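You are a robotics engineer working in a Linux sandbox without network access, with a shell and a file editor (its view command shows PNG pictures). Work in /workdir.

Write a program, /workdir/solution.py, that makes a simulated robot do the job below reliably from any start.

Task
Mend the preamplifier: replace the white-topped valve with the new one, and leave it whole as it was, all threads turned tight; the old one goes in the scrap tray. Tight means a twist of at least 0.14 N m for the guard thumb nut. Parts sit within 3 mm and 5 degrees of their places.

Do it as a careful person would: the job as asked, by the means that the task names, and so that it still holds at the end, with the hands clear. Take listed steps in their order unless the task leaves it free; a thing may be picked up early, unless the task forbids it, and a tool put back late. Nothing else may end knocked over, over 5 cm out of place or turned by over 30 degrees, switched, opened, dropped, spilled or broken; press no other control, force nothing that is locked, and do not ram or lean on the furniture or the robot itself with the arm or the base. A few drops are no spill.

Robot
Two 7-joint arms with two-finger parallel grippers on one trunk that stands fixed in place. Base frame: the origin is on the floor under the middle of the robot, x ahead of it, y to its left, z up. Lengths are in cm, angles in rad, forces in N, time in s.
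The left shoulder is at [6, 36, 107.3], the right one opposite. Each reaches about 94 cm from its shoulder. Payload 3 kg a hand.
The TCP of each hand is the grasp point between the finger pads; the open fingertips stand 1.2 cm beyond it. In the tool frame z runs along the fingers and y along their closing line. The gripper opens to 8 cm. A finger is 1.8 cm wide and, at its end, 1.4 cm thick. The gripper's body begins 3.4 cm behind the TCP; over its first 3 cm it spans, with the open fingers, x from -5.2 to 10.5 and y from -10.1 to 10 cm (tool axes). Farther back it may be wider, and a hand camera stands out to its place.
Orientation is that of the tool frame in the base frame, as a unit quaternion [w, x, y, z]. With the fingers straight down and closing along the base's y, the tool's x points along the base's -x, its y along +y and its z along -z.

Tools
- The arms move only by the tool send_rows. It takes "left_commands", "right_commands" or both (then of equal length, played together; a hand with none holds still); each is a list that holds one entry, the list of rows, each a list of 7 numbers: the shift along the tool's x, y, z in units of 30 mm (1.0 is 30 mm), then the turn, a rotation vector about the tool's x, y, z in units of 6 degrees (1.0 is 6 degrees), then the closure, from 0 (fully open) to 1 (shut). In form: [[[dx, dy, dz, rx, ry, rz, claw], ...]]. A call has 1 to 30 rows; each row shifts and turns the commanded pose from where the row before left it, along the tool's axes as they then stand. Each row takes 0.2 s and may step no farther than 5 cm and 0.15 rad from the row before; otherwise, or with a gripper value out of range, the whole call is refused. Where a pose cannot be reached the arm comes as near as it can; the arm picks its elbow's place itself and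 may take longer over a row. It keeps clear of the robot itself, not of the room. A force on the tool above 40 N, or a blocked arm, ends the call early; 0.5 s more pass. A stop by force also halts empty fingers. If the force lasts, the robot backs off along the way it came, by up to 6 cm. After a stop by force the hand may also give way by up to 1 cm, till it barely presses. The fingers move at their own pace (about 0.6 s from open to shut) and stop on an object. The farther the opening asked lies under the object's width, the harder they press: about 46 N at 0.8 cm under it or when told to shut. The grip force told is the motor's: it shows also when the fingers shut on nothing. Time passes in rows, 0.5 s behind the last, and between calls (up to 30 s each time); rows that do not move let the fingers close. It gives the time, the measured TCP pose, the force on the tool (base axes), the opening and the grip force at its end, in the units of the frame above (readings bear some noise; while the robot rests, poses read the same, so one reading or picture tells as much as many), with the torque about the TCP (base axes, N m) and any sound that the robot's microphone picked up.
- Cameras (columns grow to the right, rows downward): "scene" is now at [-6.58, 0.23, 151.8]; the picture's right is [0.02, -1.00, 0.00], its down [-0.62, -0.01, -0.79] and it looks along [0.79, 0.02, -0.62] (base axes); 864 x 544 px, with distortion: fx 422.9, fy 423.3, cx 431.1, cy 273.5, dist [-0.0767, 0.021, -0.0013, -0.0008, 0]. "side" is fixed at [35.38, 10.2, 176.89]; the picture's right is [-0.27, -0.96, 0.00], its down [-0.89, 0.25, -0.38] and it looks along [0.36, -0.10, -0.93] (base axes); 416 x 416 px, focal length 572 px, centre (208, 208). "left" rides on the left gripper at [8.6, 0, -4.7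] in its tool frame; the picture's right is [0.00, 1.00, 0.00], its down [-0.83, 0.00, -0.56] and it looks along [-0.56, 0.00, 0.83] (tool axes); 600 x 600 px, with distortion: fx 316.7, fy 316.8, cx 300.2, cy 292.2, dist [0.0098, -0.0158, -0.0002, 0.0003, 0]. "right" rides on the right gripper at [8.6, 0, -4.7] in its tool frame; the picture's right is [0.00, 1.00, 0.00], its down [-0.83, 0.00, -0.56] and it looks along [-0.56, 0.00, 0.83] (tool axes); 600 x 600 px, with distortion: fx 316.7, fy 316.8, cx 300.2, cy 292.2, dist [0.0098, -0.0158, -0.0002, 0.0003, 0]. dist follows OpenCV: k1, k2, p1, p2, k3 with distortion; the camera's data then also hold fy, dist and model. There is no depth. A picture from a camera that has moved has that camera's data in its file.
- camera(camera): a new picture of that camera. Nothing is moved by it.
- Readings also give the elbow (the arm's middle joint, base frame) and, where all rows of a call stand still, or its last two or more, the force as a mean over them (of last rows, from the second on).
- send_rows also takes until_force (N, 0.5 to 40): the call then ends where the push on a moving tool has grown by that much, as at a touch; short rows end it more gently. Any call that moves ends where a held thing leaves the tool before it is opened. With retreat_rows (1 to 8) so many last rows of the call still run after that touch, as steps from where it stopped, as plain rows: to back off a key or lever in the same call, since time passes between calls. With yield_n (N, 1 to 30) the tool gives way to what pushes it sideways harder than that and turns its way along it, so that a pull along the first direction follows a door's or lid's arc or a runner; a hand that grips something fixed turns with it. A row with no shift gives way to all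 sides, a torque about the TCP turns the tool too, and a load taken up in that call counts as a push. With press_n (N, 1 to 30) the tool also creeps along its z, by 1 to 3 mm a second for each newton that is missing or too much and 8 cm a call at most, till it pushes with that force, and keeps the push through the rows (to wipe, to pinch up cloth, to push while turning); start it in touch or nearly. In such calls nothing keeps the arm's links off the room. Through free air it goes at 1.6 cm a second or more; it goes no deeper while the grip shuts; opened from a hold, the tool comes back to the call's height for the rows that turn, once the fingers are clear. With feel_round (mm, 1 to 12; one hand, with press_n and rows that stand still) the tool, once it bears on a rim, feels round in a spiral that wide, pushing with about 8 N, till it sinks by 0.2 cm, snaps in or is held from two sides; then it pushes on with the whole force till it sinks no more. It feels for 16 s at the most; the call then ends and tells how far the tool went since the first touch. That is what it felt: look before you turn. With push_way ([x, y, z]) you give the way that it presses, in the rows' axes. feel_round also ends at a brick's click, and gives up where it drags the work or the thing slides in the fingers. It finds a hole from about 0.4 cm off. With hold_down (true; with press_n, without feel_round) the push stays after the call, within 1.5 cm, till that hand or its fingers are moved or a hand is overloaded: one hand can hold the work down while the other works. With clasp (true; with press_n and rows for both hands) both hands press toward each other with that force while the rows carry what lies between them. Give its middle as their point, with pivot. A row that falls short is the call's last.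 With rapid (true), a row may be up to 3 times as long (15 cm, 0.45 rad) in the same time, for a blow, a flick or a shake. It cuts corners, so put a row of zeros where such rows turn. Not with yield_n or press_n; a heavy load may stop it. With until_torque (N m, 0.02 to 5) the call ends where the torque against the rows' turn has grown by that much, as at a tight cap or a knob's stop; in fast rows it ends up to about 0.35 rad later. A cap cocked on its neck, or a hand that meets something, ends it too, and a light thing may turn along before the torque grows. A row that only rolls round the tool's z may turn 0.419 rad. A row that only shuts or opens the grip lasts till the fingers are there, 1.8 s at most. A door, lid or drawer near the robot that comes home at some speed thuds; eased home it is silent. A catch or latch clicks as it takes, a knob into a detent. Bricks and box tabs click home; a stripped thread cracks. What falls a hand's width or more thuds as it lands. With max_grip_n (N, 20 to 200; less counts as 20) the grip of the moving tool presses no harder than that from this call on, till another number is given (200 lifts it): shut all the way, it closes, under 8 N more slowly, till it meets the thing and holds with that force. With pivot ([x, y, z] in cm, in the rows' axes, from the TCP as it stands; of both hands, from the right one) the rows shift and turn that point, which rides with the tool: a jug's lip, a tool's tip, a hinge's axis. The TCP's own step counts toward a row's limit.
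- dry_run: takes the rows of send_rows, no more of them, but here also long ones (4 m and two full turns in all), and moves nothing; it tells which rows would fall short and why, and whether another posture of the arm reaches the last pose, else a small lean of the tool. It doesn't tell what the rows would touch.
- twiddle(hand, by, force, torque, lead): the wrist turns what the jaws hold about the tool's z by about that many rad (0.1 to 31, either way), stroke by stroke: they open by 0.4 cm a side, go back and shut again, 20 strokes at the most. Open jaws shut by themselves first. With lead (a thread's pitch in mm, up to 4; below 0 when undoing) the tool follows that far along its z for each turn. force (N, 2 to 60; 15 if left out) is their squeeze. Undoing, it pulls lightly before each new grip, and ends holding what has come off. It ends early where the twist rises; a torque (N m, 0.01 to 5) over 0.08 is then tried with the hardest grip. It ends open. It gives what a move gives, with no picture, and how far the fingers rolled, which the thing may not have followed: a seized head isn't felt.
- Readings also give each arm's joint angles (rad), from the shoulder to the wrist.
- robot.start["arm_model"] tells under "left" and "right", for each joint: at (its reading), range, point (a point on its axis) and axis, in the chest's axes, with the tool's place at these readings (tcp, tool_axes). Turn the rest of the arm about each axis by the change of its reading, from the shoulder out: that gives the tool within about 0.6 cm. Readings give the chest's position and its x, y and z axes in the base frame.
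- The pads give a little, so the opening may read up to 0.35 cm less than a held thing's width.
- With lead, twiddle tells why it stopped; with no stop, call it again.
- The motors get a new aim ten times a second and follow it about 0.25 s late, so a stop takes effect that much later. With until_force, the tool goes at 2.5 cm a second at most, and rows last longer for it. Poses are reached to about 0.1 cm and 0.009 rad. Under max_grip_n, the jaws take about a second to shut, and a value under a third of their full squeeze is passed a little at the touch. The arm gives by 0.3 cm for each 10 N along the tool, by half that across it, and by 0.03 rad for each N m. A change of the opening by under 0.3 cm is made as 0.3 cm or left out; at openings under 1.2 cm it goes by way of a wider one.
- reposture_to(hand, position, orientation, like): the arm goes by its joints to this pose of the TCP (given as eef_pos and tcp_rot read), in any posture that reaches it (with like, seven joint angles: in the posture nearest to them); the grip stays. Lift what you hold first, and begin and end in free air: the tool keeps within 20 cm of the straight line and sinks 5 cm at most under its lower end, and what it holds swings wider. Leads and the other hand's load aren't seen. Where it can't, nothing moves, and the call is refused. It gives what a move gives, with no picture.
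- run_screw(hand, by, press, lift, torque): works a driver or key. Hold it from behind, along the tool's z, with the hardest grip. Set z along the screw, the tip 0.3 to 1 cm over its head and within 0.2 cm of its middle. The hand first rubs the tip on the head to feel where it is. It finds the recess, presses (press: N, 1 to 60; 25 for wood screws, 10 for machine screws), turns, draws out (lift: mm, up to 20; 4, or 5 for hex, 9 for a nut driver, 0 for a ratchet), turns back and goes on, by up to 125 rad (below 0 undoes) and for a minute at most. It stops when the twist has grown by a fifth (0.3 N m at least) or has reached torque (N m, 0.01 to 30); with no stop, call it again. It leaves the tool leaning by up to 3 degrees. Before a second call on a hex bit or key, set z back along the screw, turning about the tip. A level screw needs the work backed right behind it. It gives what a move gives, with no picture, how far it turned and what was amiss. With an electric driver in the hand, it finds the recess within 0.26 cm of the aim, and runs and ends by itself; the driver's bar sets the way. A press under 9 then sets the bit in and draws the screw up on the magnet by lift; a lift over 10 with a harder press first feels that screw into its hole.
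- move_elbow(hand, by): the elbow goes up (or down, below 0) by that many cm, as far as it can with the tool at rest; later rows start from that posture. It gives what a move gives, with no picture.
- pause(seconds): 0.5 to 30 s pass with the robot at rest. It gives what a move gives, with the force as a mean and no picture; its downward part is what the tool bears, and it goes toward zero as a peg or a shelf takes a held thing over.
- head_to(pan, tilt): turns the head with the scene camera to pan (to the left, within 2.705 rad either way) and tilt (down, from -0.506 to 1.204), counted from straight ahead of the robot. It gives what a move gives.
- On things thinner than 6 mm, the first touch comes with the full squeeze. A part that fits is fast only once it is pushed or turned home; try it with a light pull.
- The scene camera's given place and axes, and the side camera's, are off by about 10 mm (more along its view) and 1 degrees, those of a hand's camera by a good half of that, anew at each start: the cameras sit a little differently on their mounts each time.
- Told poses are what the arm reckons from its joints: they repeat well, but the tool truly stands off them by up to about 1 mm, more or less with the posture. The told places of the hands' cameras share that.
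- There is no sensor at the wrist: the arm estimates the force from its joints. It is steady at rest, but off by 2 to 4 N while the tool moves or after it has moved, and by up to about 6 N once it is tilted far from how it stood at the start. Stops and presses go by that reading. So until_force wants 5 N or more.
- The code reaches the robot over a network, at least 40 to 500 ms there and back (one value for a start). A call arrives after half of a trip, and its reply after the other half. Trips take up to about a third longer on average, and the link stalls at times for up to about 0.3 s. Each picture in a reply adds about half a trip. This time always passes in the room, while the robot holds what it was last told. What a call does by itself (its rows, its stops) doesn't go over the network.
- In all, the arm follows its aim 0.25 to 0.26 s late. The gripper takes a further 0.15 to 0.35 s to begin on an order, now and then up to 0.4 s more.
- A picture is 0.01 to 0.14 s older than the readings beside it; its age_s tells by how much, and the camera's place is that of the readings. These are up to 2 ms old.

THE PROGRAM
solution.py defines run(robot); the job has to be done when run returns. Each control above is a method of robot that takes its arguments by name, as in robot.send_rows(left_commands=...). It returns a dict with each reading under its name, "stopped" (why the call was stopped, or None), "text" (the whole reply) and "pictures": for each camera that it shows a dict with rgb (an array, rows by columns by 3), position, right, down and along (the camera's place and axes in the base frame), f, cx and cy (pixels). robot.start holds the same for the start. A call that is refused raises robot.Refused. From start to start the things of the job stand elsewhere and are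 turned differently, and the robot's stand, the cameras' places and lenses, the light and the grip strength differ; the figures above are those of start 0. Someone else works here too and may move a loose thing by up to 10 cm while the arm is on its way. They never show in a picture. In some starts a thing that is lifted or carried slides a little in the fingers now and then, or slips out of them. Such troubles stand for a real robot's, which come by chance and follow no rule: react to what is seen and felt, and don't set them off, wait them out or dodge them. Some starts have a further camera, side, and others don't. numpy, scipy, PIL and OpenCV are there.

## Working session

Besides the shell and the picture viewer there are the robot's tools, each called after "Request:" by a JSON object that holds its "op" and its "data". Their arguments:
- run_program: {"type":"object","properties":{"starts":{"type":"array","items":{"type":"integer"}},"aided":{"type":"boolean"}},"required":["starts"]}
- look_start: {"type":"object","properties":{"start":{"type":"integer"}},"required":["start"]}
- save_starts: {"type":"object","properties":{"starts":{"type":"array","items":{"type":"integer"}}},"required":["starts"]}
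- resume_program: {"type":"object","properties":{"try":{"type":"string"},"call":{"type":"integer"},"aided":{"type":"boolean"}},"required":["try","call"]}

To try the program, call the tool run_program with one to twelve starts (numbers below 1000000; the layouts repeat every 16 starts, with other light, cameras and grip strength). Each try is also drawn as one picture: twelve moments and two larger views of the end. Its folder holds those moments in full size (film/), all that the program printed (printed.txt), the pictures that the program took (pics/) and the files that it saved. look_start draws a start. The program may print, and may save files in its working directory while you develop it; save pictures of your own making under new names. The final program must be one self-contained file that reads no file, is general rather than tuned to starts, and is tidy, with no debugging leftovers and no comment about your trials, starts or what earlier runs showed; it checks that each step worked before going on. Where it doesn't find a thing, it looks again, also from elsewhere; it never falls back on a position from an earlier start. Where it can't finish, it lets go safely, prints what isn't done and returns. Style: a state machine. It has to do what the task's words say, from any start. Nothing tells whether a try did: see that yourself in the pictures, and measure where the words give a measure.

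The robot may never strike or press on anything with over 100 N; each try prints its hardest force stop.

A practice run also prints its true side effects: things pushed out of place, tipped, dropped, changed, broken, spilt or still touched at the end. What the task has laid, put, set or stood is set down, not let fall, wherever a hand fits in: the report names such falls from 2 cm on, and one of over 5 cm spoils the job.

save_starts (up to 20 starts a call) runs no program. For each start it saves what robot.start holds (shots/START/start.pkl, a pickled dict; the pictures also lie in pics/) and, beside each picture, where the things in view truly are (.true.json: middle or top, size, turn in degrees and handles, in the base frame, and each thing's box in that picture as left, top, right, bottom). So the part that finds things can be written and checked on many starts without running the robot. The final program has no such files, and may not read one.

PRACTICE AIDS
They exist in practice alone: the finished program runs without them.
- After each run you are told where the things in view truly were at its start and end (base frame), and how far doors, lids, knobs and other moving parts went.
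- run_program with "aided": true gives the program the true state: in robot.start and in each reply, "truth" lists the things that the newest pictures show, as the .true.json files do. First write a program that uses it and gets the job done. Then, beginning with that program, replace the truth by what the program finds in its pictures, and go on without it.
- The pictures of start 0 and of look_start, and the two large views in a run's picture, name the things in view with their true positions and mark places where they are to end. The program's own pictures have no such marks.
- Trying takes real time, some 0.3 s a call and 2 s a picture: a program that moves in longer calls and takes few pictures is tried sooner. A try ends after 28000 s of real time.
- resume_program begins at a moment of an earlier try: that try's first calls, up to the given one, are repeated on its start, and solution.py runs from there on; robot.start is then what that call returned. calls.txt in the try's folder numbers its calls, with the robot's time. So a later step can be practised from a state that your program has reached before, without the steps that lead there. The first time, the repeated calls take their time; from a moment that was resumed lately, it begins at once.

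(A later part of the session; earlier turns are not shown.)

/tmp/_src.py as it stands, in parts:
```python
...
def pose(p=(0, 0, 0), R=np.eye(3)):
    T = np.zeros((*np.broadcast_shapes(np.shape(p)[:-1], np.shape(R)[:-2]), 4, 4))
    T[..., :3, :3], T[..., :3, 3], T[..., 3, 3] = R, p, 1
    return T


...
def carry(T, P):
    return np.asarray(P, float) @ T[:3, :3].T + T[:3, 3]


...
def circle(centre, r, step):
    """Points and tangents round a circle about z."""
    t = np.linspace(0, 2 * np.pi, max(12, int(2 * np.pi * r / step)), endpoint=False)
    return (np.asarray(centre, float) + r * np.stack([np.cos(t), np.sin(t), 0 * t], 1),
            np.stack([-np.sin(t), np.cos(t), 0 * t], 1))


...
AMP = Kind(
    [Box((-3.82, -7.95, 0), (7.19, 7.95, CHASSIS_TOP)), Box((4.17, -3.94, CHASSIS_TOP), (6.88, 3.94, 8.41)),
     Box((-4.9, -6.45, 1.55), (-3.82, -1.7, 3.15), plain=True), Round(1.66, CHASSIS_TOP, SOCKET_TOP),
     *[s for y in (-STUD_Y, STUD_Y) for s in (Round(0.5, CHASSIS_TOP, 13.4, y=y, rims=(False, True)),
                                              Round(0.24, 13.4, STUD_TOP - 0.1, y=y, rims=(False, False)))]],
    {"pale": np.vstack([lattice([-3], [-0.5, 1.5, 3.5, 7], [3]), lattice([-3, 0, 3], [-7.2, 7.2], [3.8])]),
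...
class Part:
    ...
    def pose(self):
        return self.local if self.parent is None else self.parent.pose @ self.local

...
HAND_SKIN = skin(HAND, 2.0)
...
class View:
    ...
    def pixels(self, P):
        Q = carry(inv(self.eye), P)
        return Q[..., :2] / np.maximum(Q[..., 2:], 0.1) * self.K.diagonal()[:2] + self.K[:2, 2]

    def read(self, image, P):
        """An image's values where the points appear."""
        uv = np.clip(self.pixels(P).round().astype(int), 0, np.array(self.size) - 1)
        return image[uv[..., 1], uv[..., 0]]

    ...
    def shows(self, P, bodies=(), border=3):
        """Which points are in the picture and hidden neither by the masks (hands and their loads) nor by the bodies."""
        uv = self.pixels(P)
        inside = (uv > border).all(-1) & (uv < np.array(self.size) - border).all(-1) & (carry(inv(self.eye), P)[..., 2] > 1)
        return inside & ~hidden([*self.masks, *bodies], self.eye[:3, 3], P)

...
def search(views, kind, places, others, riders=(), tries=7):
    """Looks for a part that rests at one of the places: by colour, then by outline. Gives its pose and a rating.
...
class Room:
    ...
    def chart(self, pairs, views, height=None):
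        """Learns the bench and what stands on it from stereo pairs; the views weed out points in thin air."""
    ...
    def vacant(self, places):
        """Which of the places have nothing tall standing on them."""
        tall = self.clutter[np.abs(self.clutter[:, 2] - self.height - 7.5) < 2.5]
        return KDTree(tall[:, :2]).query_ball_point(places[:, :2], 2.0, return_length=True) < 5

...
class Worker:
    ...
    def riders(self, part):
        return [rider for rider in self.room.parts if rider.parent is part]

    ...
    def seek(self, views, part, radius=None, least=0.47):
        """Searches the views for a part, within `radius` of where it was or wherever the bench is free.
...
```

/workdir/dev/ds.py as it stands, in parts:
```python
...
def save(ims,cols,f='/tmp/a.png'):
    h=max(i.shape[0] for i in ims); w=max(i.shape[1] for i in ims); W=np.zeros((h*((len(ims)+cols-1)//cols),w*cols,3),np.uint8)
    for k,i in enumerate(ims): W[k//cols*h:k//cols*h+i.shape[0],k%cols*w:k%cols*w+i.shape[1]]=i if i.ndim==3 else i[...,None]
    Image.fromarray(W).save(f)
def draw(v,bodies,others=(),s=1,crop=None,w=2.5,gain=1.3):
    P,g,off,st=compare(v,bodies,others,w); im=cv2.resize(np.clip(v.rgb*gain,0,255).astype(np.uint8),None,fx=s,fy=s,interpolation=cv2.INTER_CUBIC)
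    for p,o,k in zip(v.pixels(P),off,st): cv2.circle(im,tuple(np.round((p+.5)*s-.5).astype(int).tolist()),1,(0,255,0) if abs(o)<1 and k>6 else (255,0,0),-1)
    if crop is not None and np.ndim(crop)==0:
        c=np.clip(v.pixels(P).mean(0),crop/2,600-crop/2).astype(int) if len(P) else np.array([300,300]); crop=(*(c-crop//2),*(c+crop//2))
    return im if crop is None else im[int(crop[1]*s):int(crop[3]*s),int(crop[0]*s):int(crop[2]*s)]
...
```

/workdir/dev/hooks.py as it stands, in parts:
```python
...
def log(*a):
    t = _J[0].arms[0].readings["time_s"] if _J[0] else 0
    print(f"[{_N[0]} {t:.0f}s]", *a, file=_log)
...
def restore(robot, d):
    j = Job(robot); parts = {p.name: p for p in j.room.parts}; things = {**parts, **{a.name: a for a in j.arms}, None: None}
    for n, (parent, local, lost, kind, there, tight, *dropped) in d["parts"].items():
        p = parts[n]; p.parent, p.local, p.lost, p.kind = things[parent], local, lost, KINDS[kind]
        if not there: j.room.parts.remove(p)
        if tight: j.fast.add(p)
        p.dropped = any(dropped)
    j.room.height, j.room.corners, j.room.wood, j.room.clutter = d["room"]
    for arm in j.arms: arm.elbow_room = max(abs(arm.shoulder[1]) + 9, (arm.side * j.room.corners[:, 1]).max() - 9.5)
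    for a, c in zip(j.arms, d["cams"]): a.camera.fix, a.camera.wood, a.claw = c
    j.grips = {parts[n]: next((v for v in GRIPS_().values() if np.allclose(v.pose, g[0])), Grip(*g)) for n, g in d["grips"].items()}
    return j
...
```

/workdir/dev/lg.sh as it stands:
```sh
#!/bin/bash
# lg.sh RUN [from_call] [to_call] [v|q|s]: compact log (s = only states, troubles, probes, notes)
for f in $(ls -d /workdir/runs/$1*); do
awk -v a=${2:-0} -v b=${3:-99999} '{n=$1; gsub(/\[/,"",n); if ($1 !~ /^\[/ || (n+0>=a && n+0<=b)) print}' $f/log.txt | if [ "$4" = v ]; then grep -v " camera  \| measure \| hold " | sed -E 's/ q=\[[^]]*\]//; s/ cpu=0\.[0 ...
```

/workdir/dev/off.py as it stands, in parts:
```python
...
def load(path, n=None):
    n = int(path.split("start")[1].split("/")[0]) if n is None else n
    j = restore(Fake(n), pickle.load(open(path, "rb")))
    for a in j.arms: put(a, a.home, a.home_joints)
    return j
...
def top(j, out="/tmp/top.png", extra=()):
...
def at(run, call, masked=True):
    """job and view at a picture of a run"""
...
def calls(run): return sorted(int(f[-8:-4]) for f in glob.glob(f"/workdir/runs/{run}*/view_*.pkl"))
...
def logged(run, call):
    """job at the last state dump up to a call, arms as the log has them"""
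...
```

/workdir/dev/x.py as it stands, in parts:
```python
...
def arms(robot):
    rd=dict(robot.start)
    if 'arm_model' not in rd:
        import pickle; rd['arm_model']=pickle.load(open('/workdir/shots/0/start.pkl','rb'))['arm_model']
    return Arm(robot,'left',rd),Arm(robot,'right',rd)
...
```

```bash
cd /workdir; cat dev/off.py; W=170 dev/lg.sh 040_start87 0 9999 s | head -120
```

```text
"""offline harness: exec sources + hooks' restore with a fake robot"""
import glob, pickle, os, sys
_src = "".join(open(f).read() for f in sorted(glob.glob("/workdir/src/*.py")))
exec(compile(_src, "/tmp/_src.py", "exec")); open("/tmp/_src.py", "w").write(_src)
np.set_printoptions(suppress=True, precision=2, linewidth=200)
KINDS = {**{k: v for k, v in globals().items() if isinstance(v, Kind)}, **{f"PROPPED{i}_{n}": k for i, ks in enumerate(PROPPED.values()) for n, k in enumerate(ks)}}
GRIPS_ = lambda: {f"{k}": v for k, v in globals().items() if isinstance(v, Grip)}
_h = open("/workdir/dev/hooks.py").read()
exec(_h[_h.index("def restore("):_h.index("def run(robot)")])
class Fake:
    class Refused(Exception): pass
    def __init__(s, n): s.start = pickle.load(open(f"/workdir/shots/{n % 16}/start.pkl", "rb"))
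def load(path, n=None):
    n = int(path.split("start")[1].split("/")[0]) if n is None else n
    j = restore(Fake(n), pickle.load(open(path, "rb")))
    for a in j.arms: put(a, a.home, a.home_joints)
    return j
def put(a, T, q):
    x, y, z, w = Rotation.from_matrix(T[:3, :3]).as_quat()
    a.readings.update({f"{a.name}_eef_pos": T[:3, 3], f"{a.name}_tcp_rot": [w, x, y, z], f"{a.name}_joint angles": q})
def why(j, arm, poses, gap, lift, spare=()):
    poses = np.array(poses)
    d = np.linalg.norm(poses[:, :3, 3] - 21 * poses[:, :3, 2] - arm.shoulder, axis=1)
    hand, fingers = j.room.clearance(arm, poses, gap, spare=spare)
    up = j.room.clearance(arm, raised(poses, lift), gap, spare=spare)[0]
    room, fore = arm.reach(poses, lift)
    print(np.column_stack([d, hand, fingers, up, room, j.room.forearm_room(arm, fore)]))
def top(j, out="/tmp/top.png", extra=()):
    im = np.full((900, 1500, 3), 255, np.uint8); f = lambda P: np.stack([750 - P[:, 1] * 10, 900 - (P[:, 0] - 35) * 10], 1).astype(int)
    for u, v in f(j.room.wood): cv2.circle(im, (u, v), 2, (200, 220, 235), -1)
    cv2.rectangle(im, *f(j.room.corners).tolist(), (0, 0, 0))
    for (u, v), z in sorted(zip(f(j.room.clutter).tolist(), j.room.clutter[:, 2]), key=lambda t: -t[1]): cv2.circle(im, (u, v), 2, (int(min(255, (z - 80) * 8)), 0, int(max(0, 255 - (z - 80) * 8))), -1)
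    for p in [p for p in j.room.parts if p.placed]:
        for u, v in f(carry(p.pose, p.kind.skin)): cv2.circle(im, (u, v), 1, (0, 150, 0), -1)
    for P in extra:
        for u, v in f(P): cv2.circle(im, (u, v), 1, (255, 160, 0), -1)
    cv2.imwrite(out, im)
def at(run, call, masked=True):
    """job and view at a picture of a run"""
    path = glob.glob(f"/workdir/runs/{run}*/view_{call:04d}.pkl")[0]; d = pickle.load(open(path, "rb")); j = load(path)
    j.arms[0].readings.update(d["readings"]); arm = j.arms[d["arm"] == "right"]
    v = View({**d["pic"], "rgb": cv2.imdecode(d["pic"]["rgb"], 1)}, arm.camera, arm.pose, arm.gap)
    v.masks.append(j.other(arm).body)
    if masked: v.masks += [p.body for p in j.room.parts if p.parent in j.arms]
    if j.room.corners is not None: v.sort_colours(j.room.wood, j.room.bodies())
    return j, arm, v
def calls(run): return sorted(int(f[-8:-4]) for f in glob.glob(f"/workdir/runs/{run}*/view_*.pkl"))
exec(open("/workdir/dev/ds.py").read())
def logged(run, call):
    """job at the last state dump up to a call, arms as the log has them"""
    import re
    d = glob.glob(f"/workdir/runs/{run}*")[0]
    f = max((f for f in glob.glob(d + "/state_*") + glob.glob(d + "/view_*") if int(f[-8:-4]) <= call), key=lambda f: (int(f[-8:-4]), "state" in f)); j = load(f)
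    for l in open(d + "/log.txt"):
        m = re.match(r"\[(\d+) \d+s\]     ([lr]) .* p=\[(.*?)\].* gap=(\S+) q=\[(.*?)\]", l)
        if m and int(m[1]) <= call:
            a = j.arms[m[2] == "r"]; q = np.array(m[5].split(), float); T = a.chain.forward(q[None])[0][0]; T[:3, 3] = np.array(m[3].split(), float)
            put(a, T, q); a.readings[f"{a.name}_finger_gap"] = float(m[4])
    return j
[0 0s] STATE SURVEY
[5 6s] seek preamplifier True AMP [67.25 10.1 79.25] 
[19 27s] calibrated n=9 amp [66.12 10.04 79.93] 0.03 fix [ 0.13 -0.17 -0.86] [ 0.2 -0.32 -0.43] ERR [ 0.02 0.04 -0.09] yaw 0.0/-90.0 tilt 0.0/0
[34 51s] calibrated n=7 amp [65.99 10.01 79.91] 0.05 fix [-0.05 0.01 0.63] [ 0.21 0.59 -0.47] ERR [-0.11 0.01 -0.11] yaw 0.0/-90.0 tilt 0.0/0
[34 51s] calibrated n=7 amp [65.99 10.01 79.92] 0.05 fix [-0.05 0.02 0.62] [ 0.21 0.6 -0.47] ERR [-0.11 0.01 -0.1 ] yaw 0.1/-90.0 tilt 0.0/0
[34 51s] calibrated n=9 amp [66.12 10.04 79.92] 0.03 fix [ 0.13 -0.17 -0.85] [ 0.21 -0.33 -0.43] ERR [ 0.02 0.04 -0.1 ] yaw 0.0/-90.0 tilt 0.0/0
[34 51s] seek scrap tray True TRAY [ 74.67 -22.29 79.92] ERR [ 0.27 0.01 -0.08] yaw 73.7/-106.0 tilt 0.0/0
[34 51s] seek holder True HOLDER [63.67 23.47 79.92] ERR [ 0.07 0.07 -0.08] yaw 12.4/-77.0 tilt 0.0/0
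[34 51s] seek new valve True VALVE [69.35 -5.58 81.64] ERR [-0.08 0.05 -0.03] yaw 16.6/-91.0 tilt 92.4/93
[34 51s] STATE STAND_VALVE
[49 93s] vantage holder [-4.7 7.2 0. ]
[55 102s] sink new valve True off=[ 0.1 -0.02 0.32] yaw=-0.22
[55 102s] let go new valve [63.72 23.44 80.84] [63.62 23.45 80.52]
[57 105s] STATE UNDO_NUTS
[72 302s] NOTE heard: thud
[72 302s] INJECT drop left nut near [ 4.39 -16.78 8.9 ]
[73 304s] TROUBLE UNDO_NUTS: injected drop
[79 317s] look_below left nut -> None [([71.3, -7.1, 80.7], -49.0, 0), ([66.1, 4.4, 95.1], -90.0, 0)]
[79 317s] seek left nut True NUT [71.18 -7.07 79.92] ERR [-0.12 0.03 -0.03] yaw 0.0/-49.0 tilt 0.0/0
[83 324s] seek left nut True NUT [71.18 -7.06 79.92] ERR [-0.12 0.04 -0.03] yaw 0.0/-49.0 tilt 0.0/0
[83 324s] STATE UNDO_NUTS
[100 543s] SLIDE right nut move=[-0.01 0. 0.37] belief ERR [-0.17 -0.08 -0.22] yaw 79.9/163.0 tilt 1.1/1
[102 548s] NOTE heard: thud
[102 548s] INJECT drop right nut near [ 5.16 -18.2 9.54]
[103 549s] TROUBLE UNDO_NUTS: injected drop
[109 562s] look_below right nut -> None [([71.3, -7.1, 80.7], -49.0, 0), ([71.5, -4.5, 80.7], 151.0, 0)]
[109 562s] seek right nut True NUT [71.43 -4.5 79.92] ERR [-0.07 0. -0.03] yaw 0.0/151.0 tilt 0.0/0
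[113 569s] seek right nut True NUT [71.39 -4.48 79.92] ERR [-0.11 0.02 -0.03] yaw 0.0/151.0 tilt 0.0/0
[113 569s] STATE UNDO_NUTS
[113 569s] STATE LIFT_PLATE
[124 589s] INJECT drop guard plate near [ -1.62 -18.99 4.49]
[125 590s] TROUBLE LIFT_PLATE: injected drop
[130 598s] look_below guard plate -> None [([68.4, -6.6, 81.3], -95.0, 22)]
[130 598s] NOT CONFIRMED left nut
[130 598s] NOT CONFIRMED right nut
[130 598s] seek guard plate True PROPPED0_0 [68.45 -6.61 80.77] ERR [-0.13 0.01 -0.08] yaw -4.8/-95.0 tilt 21.5/22
[130 598s] seek left nut True LYING_NUT [72.33 -4.41 80.97] ERR [0.08 0.1 0.27] yaw 179.2/151.0 tilt 90.0/0
[130 598s] seek right nut True LYING_NUT [71.96 -7.08 80.97] ERR [-0.09 0.02 0.17] yaw 180.0/-49.0 tilt 90.0/0
[134 610s] seek guard plate True PROPPED0_3 [68.46 -6.62 80.76] ERR [-0.12 -0. -0.08] yaw 175.2/-95.0 tilt 21.7/22
[134 610s] STATE LIFT_PLATE
[134 610s] DRAG guard plate at [ 2.23 -16.6 1.31]
[147 640s] TROUBLE LIFT_PLATE: the guard plate had to be drawn out
[151 648s] look_below guard plate -> None [([65.0, -10.0, 80.5], -95.0, 0)]
[151 648s] seek guard plate True PLATE [64.88 -9.92 79.92] ERR [-0.12 0.08 -0.09] yaw 174.5/-95.0 tilt 0.0/0
[155 656s] seek guard plate True PLATE [64.87 -9.92 79.92] ERR [-0.13 0.08 -0.09] yaw 174.6/-95.0 tilt 0.0/0
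[155 656s] STATE LIFT_PLATE
[155 656s] STATE LIFT_SHIELD
[162 669s] NOTE heard: pop
[166 676s] INJECT drop shield near [ 5.24 -5.94 23.8 ]
[167 678s] TROUBLE LIFT_SHIELD: injected drop
[173 690s] seat shield [ 0. -5.6 4.45] 0.23
[173 690s] seat shield [0. 0. 4.45] 0.21
[177 696s] look_below shield -> None [([67.3, 6.9, 91.8], -80.0, 38)]
[177 696s] seek shield False
[182 716s] seek shield False
[182 716s] seek shield False
[188 746s] seek shield False
[188 746s] seek shield True SHIELD [93.51 50.91 79.92] ERR [26.21 44.01 -7.55] yaw 0.0/-80.0 tilt 0.0/38
[190 774s] TROUBLE LIFT_SHIELD: the left arm fell short by 2.0 cm and 2 degrees
[191 778s] TROUBLE LIFT_SHIELD: the left arm fell short by 1.5 cm and 1 degrees
[197 786s] STATE LIFT_SHIELD
[197 786s] STATE SCRAP_VALVE
[206 800s] TROUBLE SCRAP_VALVE: the left hand met something on its way
[212 809s] STATE SCRAP_VALVE
[215 817s] TROUBLE SCRAP_VALVE: the left arm was stopped: stopped in row 16 (left hand): the force on the tool passed its limit at 40 N (the readings are from after the s
[220 826s] STATE SCRAP_VALVE
[223 834s] NOTE heard: pop stopped in row 16: the force on the tool passed its limit at 40 N (the readings are from after the stop)
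[223 834s] TROUBLE SCRAP_VALVE: the left arm was stopped: stopped in row 16 (left hand): the force on the tool passed its limit at 40 N (the readings are from after the s
[228 842s] STATE SCRAP_VALVE
[235 855s] TROUBLE SCRAP_VALVE: the left hand met something on its way
[241 866s] STATE SCRAP_VALVE
[258 896s] INJECT drop old valve near [ 0.44 -29.3 8.56]
[259 898s] TROUBLE SCRAP_VALVE: injected drop
[265 910s] look_below old valve -> None [([70.0, -18.4, 81.5], -18.0, 93)]
[265 910s] NOT CONFIRMED shield
[265 910s] seek old valve True VALVE [ 68.69 -22.26 81.64] ERR [-0.07 0.05 -0.03] yaw -107.6/-18.0 tilt 92.4/93
[265 910s] seek shield False
[267 920s] TROUBLE SCRAP_VALVE: the left arm fell short by 2.0 cm and 2 degrees
[268 922s] TROUBLE SCRAP_VALVE: the left arm was stopped: stopped in row 9 (left hand): the force on the tool passed its limit at 48 N (the readings are from after the st
[269 924s] TROUBLE SCRAP_VALVE: the left arm fell short by 1.9 cm and 1 degrees
[270 925s] TROUBLE SCRAP_VALVE: the left arm was stopped: stopped in row 3 (left hand): the force on the tool passed its limit at 44 N (the readings are from after the st
[271 927s] TROUBLE SCRAP_VALVE: the left arm fell short by 1.6 cm and 1 degrees
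[272 929s] TROUBLE SCRAP_VALVE: the left arm fell short by 1.4 cm and 2 degrees
[273 931s] TROUBLE SCRAP_VALVE: the left arm fell short by 2.1 cm and 1 degrees
[274 933s] TROUBLE SCRAP_VALVE: the left arm was stopped: stopped in row 7 (left hand): the force on the tool passed its limit at 46 N (the readings are from after the st
[275 935s] TROUBLE SCRAP_VALVE: the left arm fell short by 2.0 cm and 1 degrees
```

```bash
cd /workdir; W=260 dev/lg.sh 040_start87 177 198 q | grep -v "camera\|measure"; cat runs/040_start87*/printed.txt | head -5; ls runs/040_start87*/ | grep -v "^view\|^state"
```

```text
[177 696s]   look_below shield -> None [([67.3, 6.9, 91.8], -80.0, 38)]
[177 696s]   seek shield False
[178 709s]     l send_rows 19  p=[ 61.74   3.8  101.01] yaw=50.3 lean=10.1 F=[-0.3 -1.5 -1.2] Mz=0.11 gap=3.9 q=[ 0.63  0.26 -0.11  1.94  0.01  0.77  1.39] cpu=8.2
[180 713s]     l send_rows 13  p=[ 48.12  36.13 118.21] yaw=-0.1 lean=0.3 F=[-3.2 -1.   0.9] Mz=-0.02 gap=3.9 q=[ 0.45 -0.48 -0.37  2.23 -0.17  1.36  0.15] cpu=0.1
[181 716s]     r send_rows 15  p=[ 61.98   3.97 101.06] yaw=-50.3 lean=10.0 F=[-0.4  0.2  0.9] Mz=0.02 gap=3.9 q=[ 0.3   0.41  0.36  1.74 -0.22  0.85  1.63] cpu=0.1
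[182 716s]   seek shield False
[182 716s]   seek shield False
[183 737s]     r send_rows 15  p=[ 48.01 -36.08 118.41] yaw=0.2 lean=0.1 F=[0.2 1.2 1. ] Mz=-0.01 gap=3.9 q=[-0.05 -0.44  0.04  2.23  0.02  1.35 -0.02] cpu=16.6
[184 740s]     l send_rows 10  p=[ 61.81  17.9  100.03] yaw=-50.6 lean=9.8 F=[-0.8  0.2  0.3] Mz=0.00 gap=3.9 q=[ 0.66  0.13 -0.35  2.16  0.1   0.69 -0.64] cpu=0.1
[186 743s]     l send_rows 10  p=[ 47.84  36.07 118.3 ] yaw=0.1 lean=0.1 F=[-1.4  2.1 -1.9] Mz=0.00 gap=3.9 q=[ 0.46 -0.49 -0.38  2.24 -0.18  1.36  0.16] cpu=0.1
[187 746s]     r send_rows 11  p=[ 62.14 -10.37  99.87] yaw=50.2 lean=10.1 F=[0.  0.7 0.8] Mz=0.00 gap=3.9 q=[ 0.2   0.21  0.23  2.05 -0.07  0.71 -0.4 ] cpu=0.1
[188 746s]   seek shield False
[188 746s]   seek shield True SHIELD [93.51 50.91 79.92] ERR [26.21 44.01 -7.55] yaw 0.0/-80.0 tilt 0.0/38
[189 770s]     r send_rows 11  p=[ 47.98 -36.08 118.34] yaw=-0.1 lean=0.3 F=[0.  0.1 1.5] Mz=0.06 gap=3.9 q=[-0.05 -0.44  0.04  2.23  0.02  1.35 -0.02] cpu=21.7
[190 774s]     l send_rows 16  p=[ 85.19  50.48 105.15] yaw=0.1 lean=13.3 F=[ 2.8  1.9 27.2] Mz=0.12 gap=3.89 q=[ 0.08  0.82 -0.47  1.02  0.4   1.15 -0.34] cpu=0.1
[190 774s] TROUBLE LIFT_SHIELD: the left arm fell short by 2.0 cm and 2 degrees
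[191 778s]     l send_rows 15  p=[52.81 32.35 98.35] yaw=-0.1 lean=9.0 F=[-2.1  0.4  0.1] Mz=-0.05 gap=3.9 q=[ 0.58 -0.19 -0.5   2.56 -0.19  0.61  0.22] cpu=0.1
[191 778s] TROUBLE LIFT_SHIELD: the left arm fell short by 1.5 cm and 1 degrees
[192 779s]     l send_rows 2  p=[53.19 32.34 99.77] yaw=0.1 lean=9.8 F=[-2.3  0.8 -1. ] Mz=0.01 gap=3.9 q=[ 0.58 -0.22 -0.51  2.54 -0.18  0.62  0.2 ] cpu=0.1
[194 781s]     l send_rows 7  p=[ 47.92  35.96 118.34] yaw=0.1 lean=0.2 F=[-2.1  1.1  0.2] Mz=0.00 gap=3.9 q=[ 0.52 -0.5  -0.43  2.23 -0.2   1.37  0.19] cpu=0.1
[195 783s]     l reposture_to   p=[ 48.01  35.96 118.28] yaw=0.1 lean=0.2 F=[-0.8  3.2 -0.1] Mz=0.07 gap=3.9 q=[ 0.02 -0.44 -0.01  2.24 -0.01  1.35  0.01] cpu=0.0
[196 786s]     r send_rows 10  p=[ 53.35 -13.34  99.75] yaw=-0.5 lean=9.7 F=[ 0.1 -0.7  1.7] Mz=0.12 gap=3.9 q=[ 0.1  -0.04  0.35  2.38  0.    0.64  0.45] cpu=0.1
[197 786s] STATE LIFT_SHIELD
[197 786s] STATE SCRAP_VALVE
[197 786s]   choose old valve ('left', array([0. , 0. , 6.1]), array([ 0.,  0., -1.]))
[198 787s]     l send_rows 1  p=[ 47.99  35.97 118.29] yaw=0.1 lean=0.2 F=[0.8 1.6 0.7] Mz=0.01 gap=4.6 q=[ 0.02 -0.45 -0.01  2.24 -0.01  1.35  0.01] cpu=0.3
Trying to undo the thumb nuts: injected drop
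Trying to undo the thumb nuts: injected drop
Trying to take off the guard plate: injected drop
Trying to take off the guard plate: the guard plate had to be drawn out
Trying to take off the shield: injected drop
calls.txt
film
film.png
log.txt
pics
printed.txt
solution.py
```

```bash
cd /workdir; W=170 dev/lg.sh 040_start91 0 9999 s | head -70; echo; W=170 dev/lg.sh 040_start98 0 9999 s | tail -50
```

```text
[0 0s] STATE SURVEY
[5 7s] seek preamplifier False
[10 13s] seek preamplifier False
[15 20s] seek preamplifier False
[21 26s] seek preamplifier False
[21 26s] TROUBLE SURVEY: the preamplifier is not in sight
[21 26s] STATE SURVEY
[26 32s] seek preamplifier False
[31 39s] seek preamplifier False
[36 46s] seek preamplifier False
[41 51s] seek preamplifier False
[41 51s] TROUBLE SURVEY: the preamplifier is not in sight
[41 51s] STATE SURVEY
[45 56s] seek preamplifier False
[50 62s] seek preamplifier False
[55 69s] seek preamplifier False
[60 74s] seek preamplifier False
[60 74s] TROUBLE SURVEY: the preamplifier is not in sight
[60 74s] STATE SURVEY
[65 80s] seek preamplifier False
[70 86s] seek preamplifier False
[75 93s] seek preamplifier False
[80 98s] seek preamplifier False
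[80 98s] TROUBLE SURVEY: the preamplifier is not in sight
[80 98s] STATE SURVEY
[85 104s] seek preamplifier False
[90 111s] seek preamplifier False
[95 117s] seek preamplifier False
[100 122s] seek preamplifier False
[100 122s] TROUBLE SURVEY: the preamplifier is not in sight
[100 122s] STATE SURVEY
[105 128s] seek preamplifier True AMP [60.21 15.12 81. ] 
[119 149s] calibrated n=9 amp [61.11 15.04 79.93] 0.14 fix [ 0.38 -0.33 0.43] [-0.45 -0.49 -0.66] ERR [ 0.01 0.04 -0.09] yaw 0.1/-90.0 tilt 0.0/0
[134 172s] calibrated n=7 amp [61.15 15.03 79.99] -0.05 fix [-0.5 -0.09 0.18] [-0.36 0.03 0.95] ERR [ 0.05 0.03 -0.03] yaw -0.1/-90.0 tilt 0.0/0
[134 172s] calibrated n=7 amp [61.15 15.03 79.96] -0.03 fix [-0.5 -0.11 0.2 ] [-0.35 0.02 0.96] ERR [ 0.05 0.03 -0.06] yaw -0.0/-90.0 tilt 0.0/0
[134 172s] calibrated n=9 amp [61.1 15.04 79.96] 0.16 fix [ 0.38 -0.31 0.41] [-0.44 -0.49 -0.66] ERR [ 0. 0.04 -0.06] yaw 0.2/-90.0 tilt 0.0/0
[134 172s] seek scrap tray True TRAY [ 64.08 -20.28 79.96] 
[134 172s] seek holder True HOLDER [65.75 31.74 79.96] ERR [-0.05 0.04 -0.04] yaw 76.7/-103.0 tilt 0.0/0
[134 172s] seek new valve True VALVE [59.14 38.22 81.68] ERR [-0.03 0.05 0.01] yaw 58.0/-49.0 tilt 92.4/93
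[134 172s] STATE STAND_VALVE
[151 208s] let go new valve [63.41 45.56 81.72] [63.41 45.56 81.68]
[153 211s] TROUBLE STAND_VALVE: the holder can't be reached with that grip
[153 211s] STATE STAND_VALVE
[166 230s] let go new valve [64.94 44.07 81.68] [64.94 44.07 81.68]
[168 232s] STATE STAND_VALVE
[184 263s] sink new valve True off=[ 0.05 -0.11 0.13] yaw=0.03
[184 263s] let go new valve [65.81 31.63 80.69] [65.76 31.75 80.56]
[186 266s] STATE UNDO_NUTS
[187 268s] WRIGGLE left (13.87019035090573, 30.00204961060812)
[202 497s] SLIDE left nut move=[-0. 0. 0.29] belief ERR [-0.03 0.02 -0.3 ] yaw 128.7/47.0 tilt 1.2/2
[206 508s] let go left nut [59.35 39.98 79.98] [59.35 39.98 79.96]
[226 735s] let go right nut [61.41 -4.03 80.19] [61.41 -4.03 79.96]
[228 738s] STATE LIFT_PLATE
[240 761s] INJECT drop guard plate near [ 4.04 16.38 17.63]
[241 762s] TROUBLE LIFT_PLATE: injected drop
[246 769s] look_below guard plate -> None [([63.5, 27.2, 80.5], -18.0, 0)]
[246 769s] seek guard plate True PLATE [63.46 27.2 79.96] ERR [-0.04 0. -0.05] yaw 71.6/-18.0 tilt 0.0/0
[250 776s] seek guard plate True PLATE [63.45 27.22 79.96] ERR [-0.05 0.02 -0.05] yaw 71.7/-18.0 tilt 0.0/0
[250 776s] STATE LIFT_PLATE
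[250 776s] STATE LIFT_SHIELD
[257 789s] NOTE heard: pop
[261 796s] INJECT drop shield near [ 5.15 0.52 21.87]
[262 798s] TROUBLE LIFT_SHIELD: injected drop
[267 805s] seat shield [0. 0. 4.45] 0.12
[267 805s] seat shield [0. 5.6 4.45] 0.15
[267 805s] seat shield [ 0. -5.6 4.45] 0.19
[271 811s] look_below shield -> None [([64.6, 0.7, 81.9], 173.0, 90)]
[271 811s] seek shield True LYING_SHIELD [64.04 -3.55 81.88] ERR [-0.02 0.05 -0.02] yaw 82.9/173.0 tilt 90.0/90
[275 821s] seek shield True LYING_SHIELD [64.01 -3.52 81.88] ERR [-0.06 0.08 -0.02] yaw 82.9/173.0 tilt 90.0/90
[275 821s] STATE LIFT_SHIELD

[175 828s] TROUBLE LIFT_SHIELD: the left arm has no free way
[175 828s] WRIGGLE left (0.0, 0.0)
[176 837s] WRIGGLE left (0.0, 0.0)
[177 844s] WRIGGLE left (0.0, 0.0)
[178 852s] WRIGGLE left (0.0, 0.0)
[179 861s] TROUBLE LIFT_SHIELD: the left arm has no free way
[179 861s] WRIGGLE left (0.0, 0.0)
[180 870s] WRIGGLE left (0.0, 0.0)
[181 878s] WRIGGLE left (0.0, 0.0)
[182 887s] WRIGGLE left (0.0, 0.0)
[183 895s] TROUBLE LIFT_SHIELD: the left arm has no free way
[183 895s] WRIGGLE left (0.0, 0.0)
[184 904s] WRIGGLE left (0.0, 0.0)
[185 912s] WRIGGLE left (0.0, 0.0)
[186 921s] WRIGGLE left (0.0, 0.0)
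[187 930s] TROUBLE LIFT_SHIELD: the left arm has no free way
[187 930s] WRIGGLE left (0.0, 0.0)
[188 939s] WRIGGLE left (0.0, 0.0)
[189 948s] WRIGGLE left (0.0, 0.0)
[190 958s] WRIGGLE left (0.0, 0.0)
[191 966s] TROUBLE LIFT_SHIELD: the left arm has no free way
[191 966s] WRIGGLE left (0.0, 0.0)
[192 976s] WRIGGLE left (0.0, 0.0)
[193 984s] WRIGGLE left (0.0, 0.0)
[194 993s] WRIGGLE left (0.0, 0.0)
[195 1002s] TROUBLE LIFT_SHIELD: the left arm has no free way
[195 1002s] WRIGGLE left (0.0, 0.0)
[196 1010s] WRIGGLE left (0.0, 0.0)
[197 1018s] WRIGGLE left (0.0, 0.0)
[198 1026s] WRIGGLE left (0.0, 0.0)
[199 1034s] TROUBLE LIFT_SHIELD: the left arm has no free way
[199 1034s] WRIGGLE left (0.0, 0.0)
[200 1042s] WRIGGLE left (0.0, 0.0)
[201 1049s] WRIGGLE left (0.0, 0.0)
[202 1058s] WRIGGLE left (0.0, 0.0)
[203 1066s] TROUBLE LIFT_SHIELD: the left arm has no free way
[203 1066s] WRIGGLE left (0.0, 0.0)
[204 1077s] WRIGGLE left (0.0, 0.0)
[205 1088s] WRIGGLE left (0.0, 0.0)
[206 1096s] WRIGGLE left (0.0, 0.0)
[207 1105s] TROUBLE LIFT_SHIELD: the left arm has no free way
[207 1105s] WRIGGLE left (0.0, 0.0)
[208 1113s] WRIGGLE left (0.0, 0.0)
[209 1122s] WRIGGLE left (0.0, 0.0)
[210 1130s] WRIGGLE left (0.0, 0.0)
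[211 1138s] WRIGGLE left (0.0, 0.0)
[212 1146s] WRIGGLE left (0.0, 0.0)
[213 1153s] WRIGGLE left (0.0, 0.0)
[214 1161s] WRIGGLE left (0.0, 0.0)
[216 1174s] let go shield [77.98 8.21 84.6 ] None
```

```bash
cd /workdir; cat dev/ds.py; cat > /tmp/t.py <<'E'
exec(open("/workdir/dev/off.py").read())
cs = calls("040_start91"); print(cs[:12])
for a,b in ((cs[0],cs[1]),(cs[2],cs[3])):
    j, arm, va = at("040_start91", a); j, arm, vb = at("040_start91", b)
    j = load(glob.glob("/workdir/runs/040_start91*/state_0000.pkl")[0])
    try:
        j.room.chart([[va,vb]],[va,vb])
    except Trouble as e: print(e); continue
    print(j.room.height, j.room.corners)
    print(j.seek([va,vb], j.amp))
    places = j.room.places(0.5); print(len(places), j.room.vacant(places).mean())
    T, r = search([va,vb], AMP, places, [], [(p.kind.shapes,p.local) for p in j.riders(j.amp)])
    print(T if T is None else T[:3,3], r)
    if a==cs[0]:
        T0 = pose((61.1,15.04,j.room.height)); 
        ims=[draw(v,[(AMP.shapes,T0)]+[(p.kind.shapes,T0@p.local) for p in j.riders(j.amp)],[]) for v in (va,vb)]
        save(ims,2)
        print("vacant at truth", j.room.vacant(np.array([[61.1,15.04,80]])))
E
OMP_NUM_THREADS=1 python /tmp/t.py
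```

```text
# dataset access (dev only)
import glob,json,os
from PIL import Image
np.set_printoptions(suppress=True,precision=2,linewidth=170)
def edges_near(v,uv,n,w): return nearest_edges(slopes(v,uv,n,w)) if len(uv) else (np.zeros(0),np.zeros(0))
def compare(v,bodies,others,w):
    P,uv,n,g=outline(v,bodies,others); return (P,g,*edges_near(v,uv,n,w))
def pic(path):
    path=path.replace('.png','').replace('.json','')
    d=json.load(open(path+'.json')); d['rgb']=np.array(Image.open(path+'.png').convert('RGB')); return d
class Cam:
    def __init__(s): s.fix=np.eye(4)
def survey(n):
    d=glob.glob(f'/workdir/runs/01[678]_start{n}')[0]; D=json.load(open(d+'/data.json'))
    fs=sorted(f for f in glob.glob(d+'/pics/*.png') if '/000_' not in f); cams={'left':Camera(),'right':Camera()}; out={}
    for f,(tag,h,T,gap) in zip(fs,D['log']):
        out.setdefault(tag+(h[0] if tag=='cal' else ''),[]).append(View(pic(f),cams[h],np.array(T),gap))
    return out,D['seen'],cams
def save(ims,cols,f='/tmp/a.png'):
    h=max(i.shape[0] for i in ims); w=max(i.shape[1] for i in ims); W=np.zeros((h*((len(ims)+cols-1)//cols),w*cols,3),np.uint8)
    for k,i in enumerate(ims): W[k//cols*h:k//cols*h+i.shape[0],k%cols*w:k%cols*w+i.shape[1]]=i if i.ndim==3 else i[...,None]
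    Image.fromarray(W).save(f)
def draw(v,bodies,others=(),s=1,crop=None,w=2.5,gain=1.3):
    P,g,off,st=compare(v,bodies,others,w); im=cv2.resize(np.clip(v.rgb*gain,0,255).astype(np.uint8),None,fx=s,fy=s,interpolation=cv2.INTER_CUBIC)
    for p,o,k in zip(v.pixels(P),off,st): cv2.circle(im,tuple(np.round((p+.5)*s-.5).astype(int).tolist()),1,(0,255,0) if abs(o)<1 and k>6 else (255,0,0),-1)
    if crop is not None and np.ndim(crop)==0:
        c=np.clip(v.pixels(P).mean(0),crop/2,600-crop/2).astype(int) if len(P) else np.array([300,300]); crop=(*(c-crop//2),*(c+crop//2))
    return im if crop is None else im[int(crop[1]*s):int(crop[3]*s),int(crop[0]*s):int(crop[2]*s)]
def dimfit(cases,par,free,widths=(3,2,2),damp=5):
    """cases: [(view, par->bodies, others)]; numeric fit of shape parameters"""
    for w in widths:
        Js=[];rs=[];ws=[]
        for v,f,others in cases:
            def pts(p):
                out=[]
                for sh,T in f(p):
                    loc=carry(inv(T),v.eye[:3,3])
                    for s in sh:
                        for P,D in s.outline(loc,.3): out.append((carry(T,P),D@T[:3,:3].T))
                return out
            A=pts(par); P=np.vstack([a[0] for a in A]); D=np.vstack([a[1] for a in A]); ok=v.shows(P,[*f(par),*others],6)
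            if ok.sum()<3: continue
            uv=v.pixels(P[ok]); n=unit(v.pixels(P[ok]+.01*D[ok])-uv)[:,::-1]*(1,-1); off,st=edges_near(v,uv,n,w); J=[]
            for k in free:
                B=pts({**par,k:par[k]+1e-5}); P2=np.vstack([b[0] if a[0].shape==b[0].shape else a[0] for a,b in zip(A,B)])
                J.append(((v.pixels(P2[ok])-uv)*n).sum(1)/1e-5)
            Js.append(np.array(J).T); rs.append(off); ws.append(np.clip((st-4)/10,0,1))
        J=np.vstack(Js);r=np.concatenate(rs);w0=np.concatenate(ws);x=np.zeros(len(free))
        for it in range(8):
            W=w0/(1+((r-J@x)*(1 if it else .4)/max(.45,w/5))**2)**2
            x=np.linalg.solve(J.T@(J*W[:,None])+np.eye(len(free))*damp,J.T@(W*r))
        for k,d in zip(free,x): par[k]+=d
    return np.median(np.abs(r-J@x)[w0>.5])
[3, 5, 8, 10, 13, 15, 19, 21, 24, 26, 29, 31]Traceback (most recent call last):
  File "/tmp/t.py", line 4, in <module>
    j, arm, va = at("040_start91", a); j, arm, vb = at("040_start91", b)
                 ~~^^^^^^^^^^^^^^^^^^
  File "<string>", line 40, in at
  File "<string>", line 15, in load
  File "<string>", line 9, in restore
TypeError: 'NoneType' object is not subscriptable
```

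```bash
cd /workdir; sed -i 's/    for arm in j.arms: arm.elbow_room = max/    for arm in j.arms if j.room.corners is not None else (): arm.elbow_room = max/' dev/hooks.py; OMP_NUM_THREADS=1 python /tmp/t.py
```

```text
[3, 5, 8, 10, 13, 15, 19, 21, 24, 26, 29, 31]
81.0 [[52.72 24.64]
 [95.3  53.49]]
False
4988 0.8570569366479551
[75.   31.31 81.  ] 0.22314545429430657
vacant at truth [False]
80.25 [[ 52.71 -46.49]
 [ 96.46   7.14]]
False
9504 0.8774200336700336
[73.02  2.43 80.25] 0.32333366759781373
```

View /tmp/a.png

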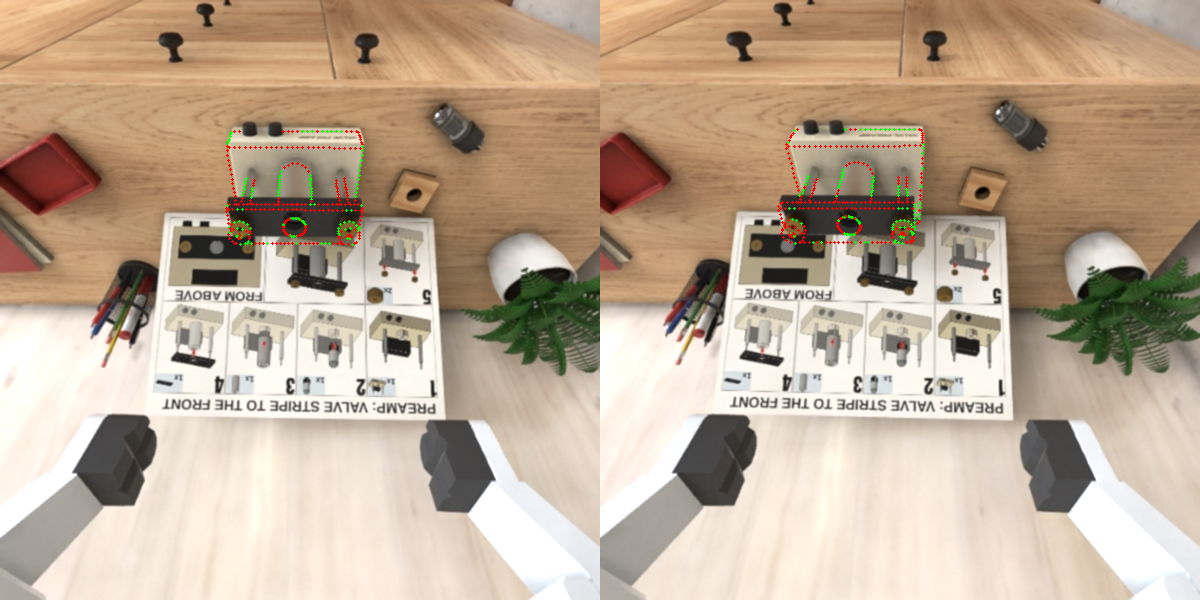

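```bash
cd /workdir; for f in runs/0[2-4]*/log.txt; do grep -H "left the tool" $f | grep NOTE | head -3 | while read l; do n=$(echo "$l" | sed -E 's/.*log.txt:\[([0-9]+) .*/\1/'); r=$(echo $f | cut -d/ -f2); st=$(awk -v n=$n '/STATE/{s=$4} {k=$1; gsub(/\[/,"",k); if (k+0>=n) {print s; exit}}' $f); echo "$r $n $st $(grep "^\[$n " $f | grep send_rows | head -1 | sed -E 's/  +/ /g' | cut -c1-90) | $(grep "^\[$n " $f | grep NOTE | grep -o 'row [0-9]*' | head -1)"; done; done; ls runs | wc -l
```

```text
028_start40 177 LIFT_SHIELD [177 720s] l send_rows 19 p=[ 62.86 16.41 114.83] yaw=25.2 lean=0.6 F=[1. 1. 0.9] Mz=0.15  | row 10
028_start42 90 STAND_VALVE [90 183s] l send_rows 13 p=[67.46 35.23 89.6 ] yaw=-1.4 lean=20.6 F=[-0.8 -0.4 1.6] Mz=-0. | row 11
030_start44 104 LIFT_PLATE [104 610s] l send_rows 10 p=[76.08 10.01 96.68] yaw=-90.0 lean=0.3 F=[ 0.7 -1.2 -1. ] Mz=0 | row 8
030_start51 229 TIGHTEN_NUTS [229 877s] l send_rows 3 p=[74.58 -1.99 85.39] yaw=60.5 lean=0.1 F=[-0.6 -0.1 -0.7] Mz=0.0 | row 3
031_start51 341 TIGHTEN_NUTS [341 1250s] l send_rows 16 p=[ 76.25 26.28 100.04] yaw=-134.7 lean=0.2 F=[-1.7 0.1 0. ] Mz | row 10
038_start58 229 FIT_PLATE [229 802s] l send_rows 18 p=[71.02 35.79 94.8 ] yaw=-20.6 lean=0.3 F=[-0.5 1.9 -1.7] Mz=0. | row 4
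038_start61 253 TIGHTEN_NUTS [253 857s] l send_rows 12 p=[ 67.45 5.4 100.35] yaw=47.5 lean=0.3 F=[-0.2 1.4 0. ] Mz=-0.0 | row 6
038_start65 110 LIFT_PLATE [110 585s] l send_rows 3 p=[66.13 20.1 98.8 ] yaw=-90.0 lean=0.5 F=[ 1. 1.8 -1.1] Mz=-0.11 | row 3
039_start79 139 LIFT_PLATE [139 627s] l send_rows 10 p=[76.12 5.05 97.27] yaw=-90.3 lean=0.2 F=[1.6 0. 0.3] Mz=-0.12  | row 10
040_start90 355 STAND_VALVE [355 1053s] l send_rows 3 p=[71.19 51.81 85.75] yaw=-146.0 lean=48.7 F=[-0.3 0.7 0.9] Mz=- | row 3
040_start90 641 TIGHTEN_NUTS [641 1601s] r send_rows 10 p=[69.37 -4.92 83.47] yaw=59.6 lean=0.1 F=[-0.4 1.7 -1.4] Mz=-0 | row 7
108
```

```bash
cd /workdir; cat > /tmp/f.py <<'E'
import re,sys,glob,numpy as np
for run in sys.argv[1:]:
  for f in sorted(glob.glob(f"/workdir/runs/{run}*/log.txt")):
    st=""
    for l in open(f):
        if "STATE" in l: st=l.split()[-1]
        m=re.search(r"F=\[(.*?)\]",l)
        if m and ("press_n" not in l and "until_" not in l and "twiddle" not in l):
            F=np.array(m[1].split(),float)
            if np.linalg.norm(F)>12 or "passed its limit" in l or "blocked" in l: print(f.split("/")[-2],st,re.sub(" +"," ",l)[:150].strip())
E
python /tmp/f.py 040_start91 040_start98 040_start90 | cut -c1-190 | head -60
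```

```text
040_start91 FIT_SHIELD [513 1624s] l send_rows 17 p=[ 82.74 60.96 104.15] yaw=0.0 lean=12.2 F=[ 3.6 6.7 16. ] Mz=0.39 gap=3.84 q=[-0.27 0.81 -0.08 0.99 0.08 1.13 -0.34] cpu=
040_start91 FIT_SHIELD [514 1624s] l camera p=[ 82.74 60.96 104.15] yaw=0.0 lean=12.2 F=[ 3.6 6.7 16. ] Mz=0.39 gap=3.84 q=[-0.27 0.81 -0.08 0.99 0.08 1.13 -0.34] cpu=0.0
040_start91 FIT_SHIELD [515 1626s] l send_rows 3 p=[ 82.77 60.82 103.92] yaw=-0.0 lean=12.5 F=[ 6.7 9.5 23.5] Mz=0.26 gap=3.81 q=[-0.27 0.8 -0.08 1.02 0.08 1.11 -0.34] cpu=0
040_start91 FIT_SHIELD [516 1626s] l camera p=[ 82.77 60.82 103.92] yaw=-0.0 lean=12.5 F=[ 6.7 9.5 23.5] Mz=0.26 gap=3.81 q=[-0.27 0.8 -0.08 1.02 0.08 1.11 -0.34] cpu=0.0
040_start91 FIT_SHIELD [517 1630s] l send_rows 11 p=[ 71.67 52.62 104.11] yaw=51.1 lean=23.3 F=[-2.6 0.3 6.6] Mz=-0.24 gap=3.9 q=[-0.03 0.26 -0.23 1.96 0.09 0.52 0.55] cpu=1
040_start91 FIT_SHIELD [518 1632s] l send_rows 8 p=[ 75.69 59.92 104.8 ] yaw=-1.2 lean=24.1 F=[-4.9 6.5 21.4] Mz=-0.10 gap=3.84 q=[-0.26 0.41 -0.08 1.71 0.08 0.6 -0.38] cpu=
040_start91 FIT_SHIELD [519 1634s] l send_rows 7 p=[ 82.94 60.69 103.66] yaw=-0.1 lean=12.4 F=[ 5.8 10.3 24. ] Mz=0.12 gap=3.81 q=[-0.27 0.81 -0.08 1. 0.07 1.11 -0.34] cpu=0
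040_start91 FIT_SHIELD [520 1634s] l camera p=[ 82.94 60.69 103.66] yaw=-0.1 lean=12.4 F=[ 5.8 10.3 24. ] Mz=0.12 gap=3.81 q=[-0.27 0.81 -0.08 1. 0.07 1.11 -0.34] cpu=0.0
040_start91 FIT_SHIELD [528 1656s] l send_rows 20 p=[ 78.62 61.4 100.96] yaw=-46.5 lean=8.8 F=[ 0.1 1.3 -0.4] Mz=0.02 gap=3.9 q=[-0.17 0.69 -0.24 1.27 0.19 1.05 -1.24] cpu=5
040_start91 FIT_SHIELD [537 1683s] l send_rows 9 p=[ 82.59 60.78 104.1 ] yaw=-0.3 lean=11.8 F=[-6.6 5.2 13.4] Mz=-0.07 gap=3.87 q=[-0.09 0.83 -0.4 1. 0.33 1.16 -0.44] cpu=6.
040_start91 FIT_SHIELD [538 1683s] l camera p=[ 82.59 60.78 104.1 ] yaw=-0.3 lean=11.8 F=[-6.6 5.2 13.4] Mz=-0.07 gap=3.87 q=[-0.09 0.83 -0.4 1. 0.33 1.16 -0.44] cpu=0.0
```

```bash
cd /workdir; cat > /tmp/t.py <<'E'
exec(open("/workdir/dev/off.py").read())
j = logged("040_start87", 190)
a=j.arms[0]
top(j, extra=[carry(a.pose, HAND_SKIN)])
c=j.room.clutter; m=(c[:,1]>35); print(np.percentile(c[m,2],[50,90,99,100]))
im=cv2.imread("/tmp/top.png"); im=cv2.resize(im,None,fx=.6,fy=.6,interpolation=cv2.INTER_AREA)
j2,arm,v=at("040_start87",[k for k in calls("040_start87") if k<35][2])
print([k for k in calls("040_start87") if k<35])
ims=[im[...,::-1]]
o=np.clip(v.rgb,0,255).astype(np.uint8)
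for p in v.pixels(c[v.shows(c)]): cv2.circle(o,tuple(p.astype(int).tolist()),1,(255,0,0),-1)
ims.append(o); save(ims,2)
E
OMP_NUM_THREADS=1 python /tmp/t.py
```

```text
[ 92.44  98.33 103.51 105.91]
[3, 5, 7, 9, 11, 13, 15, 17, 19, 22, 24, 26, 28, 30, 32, 34]
```

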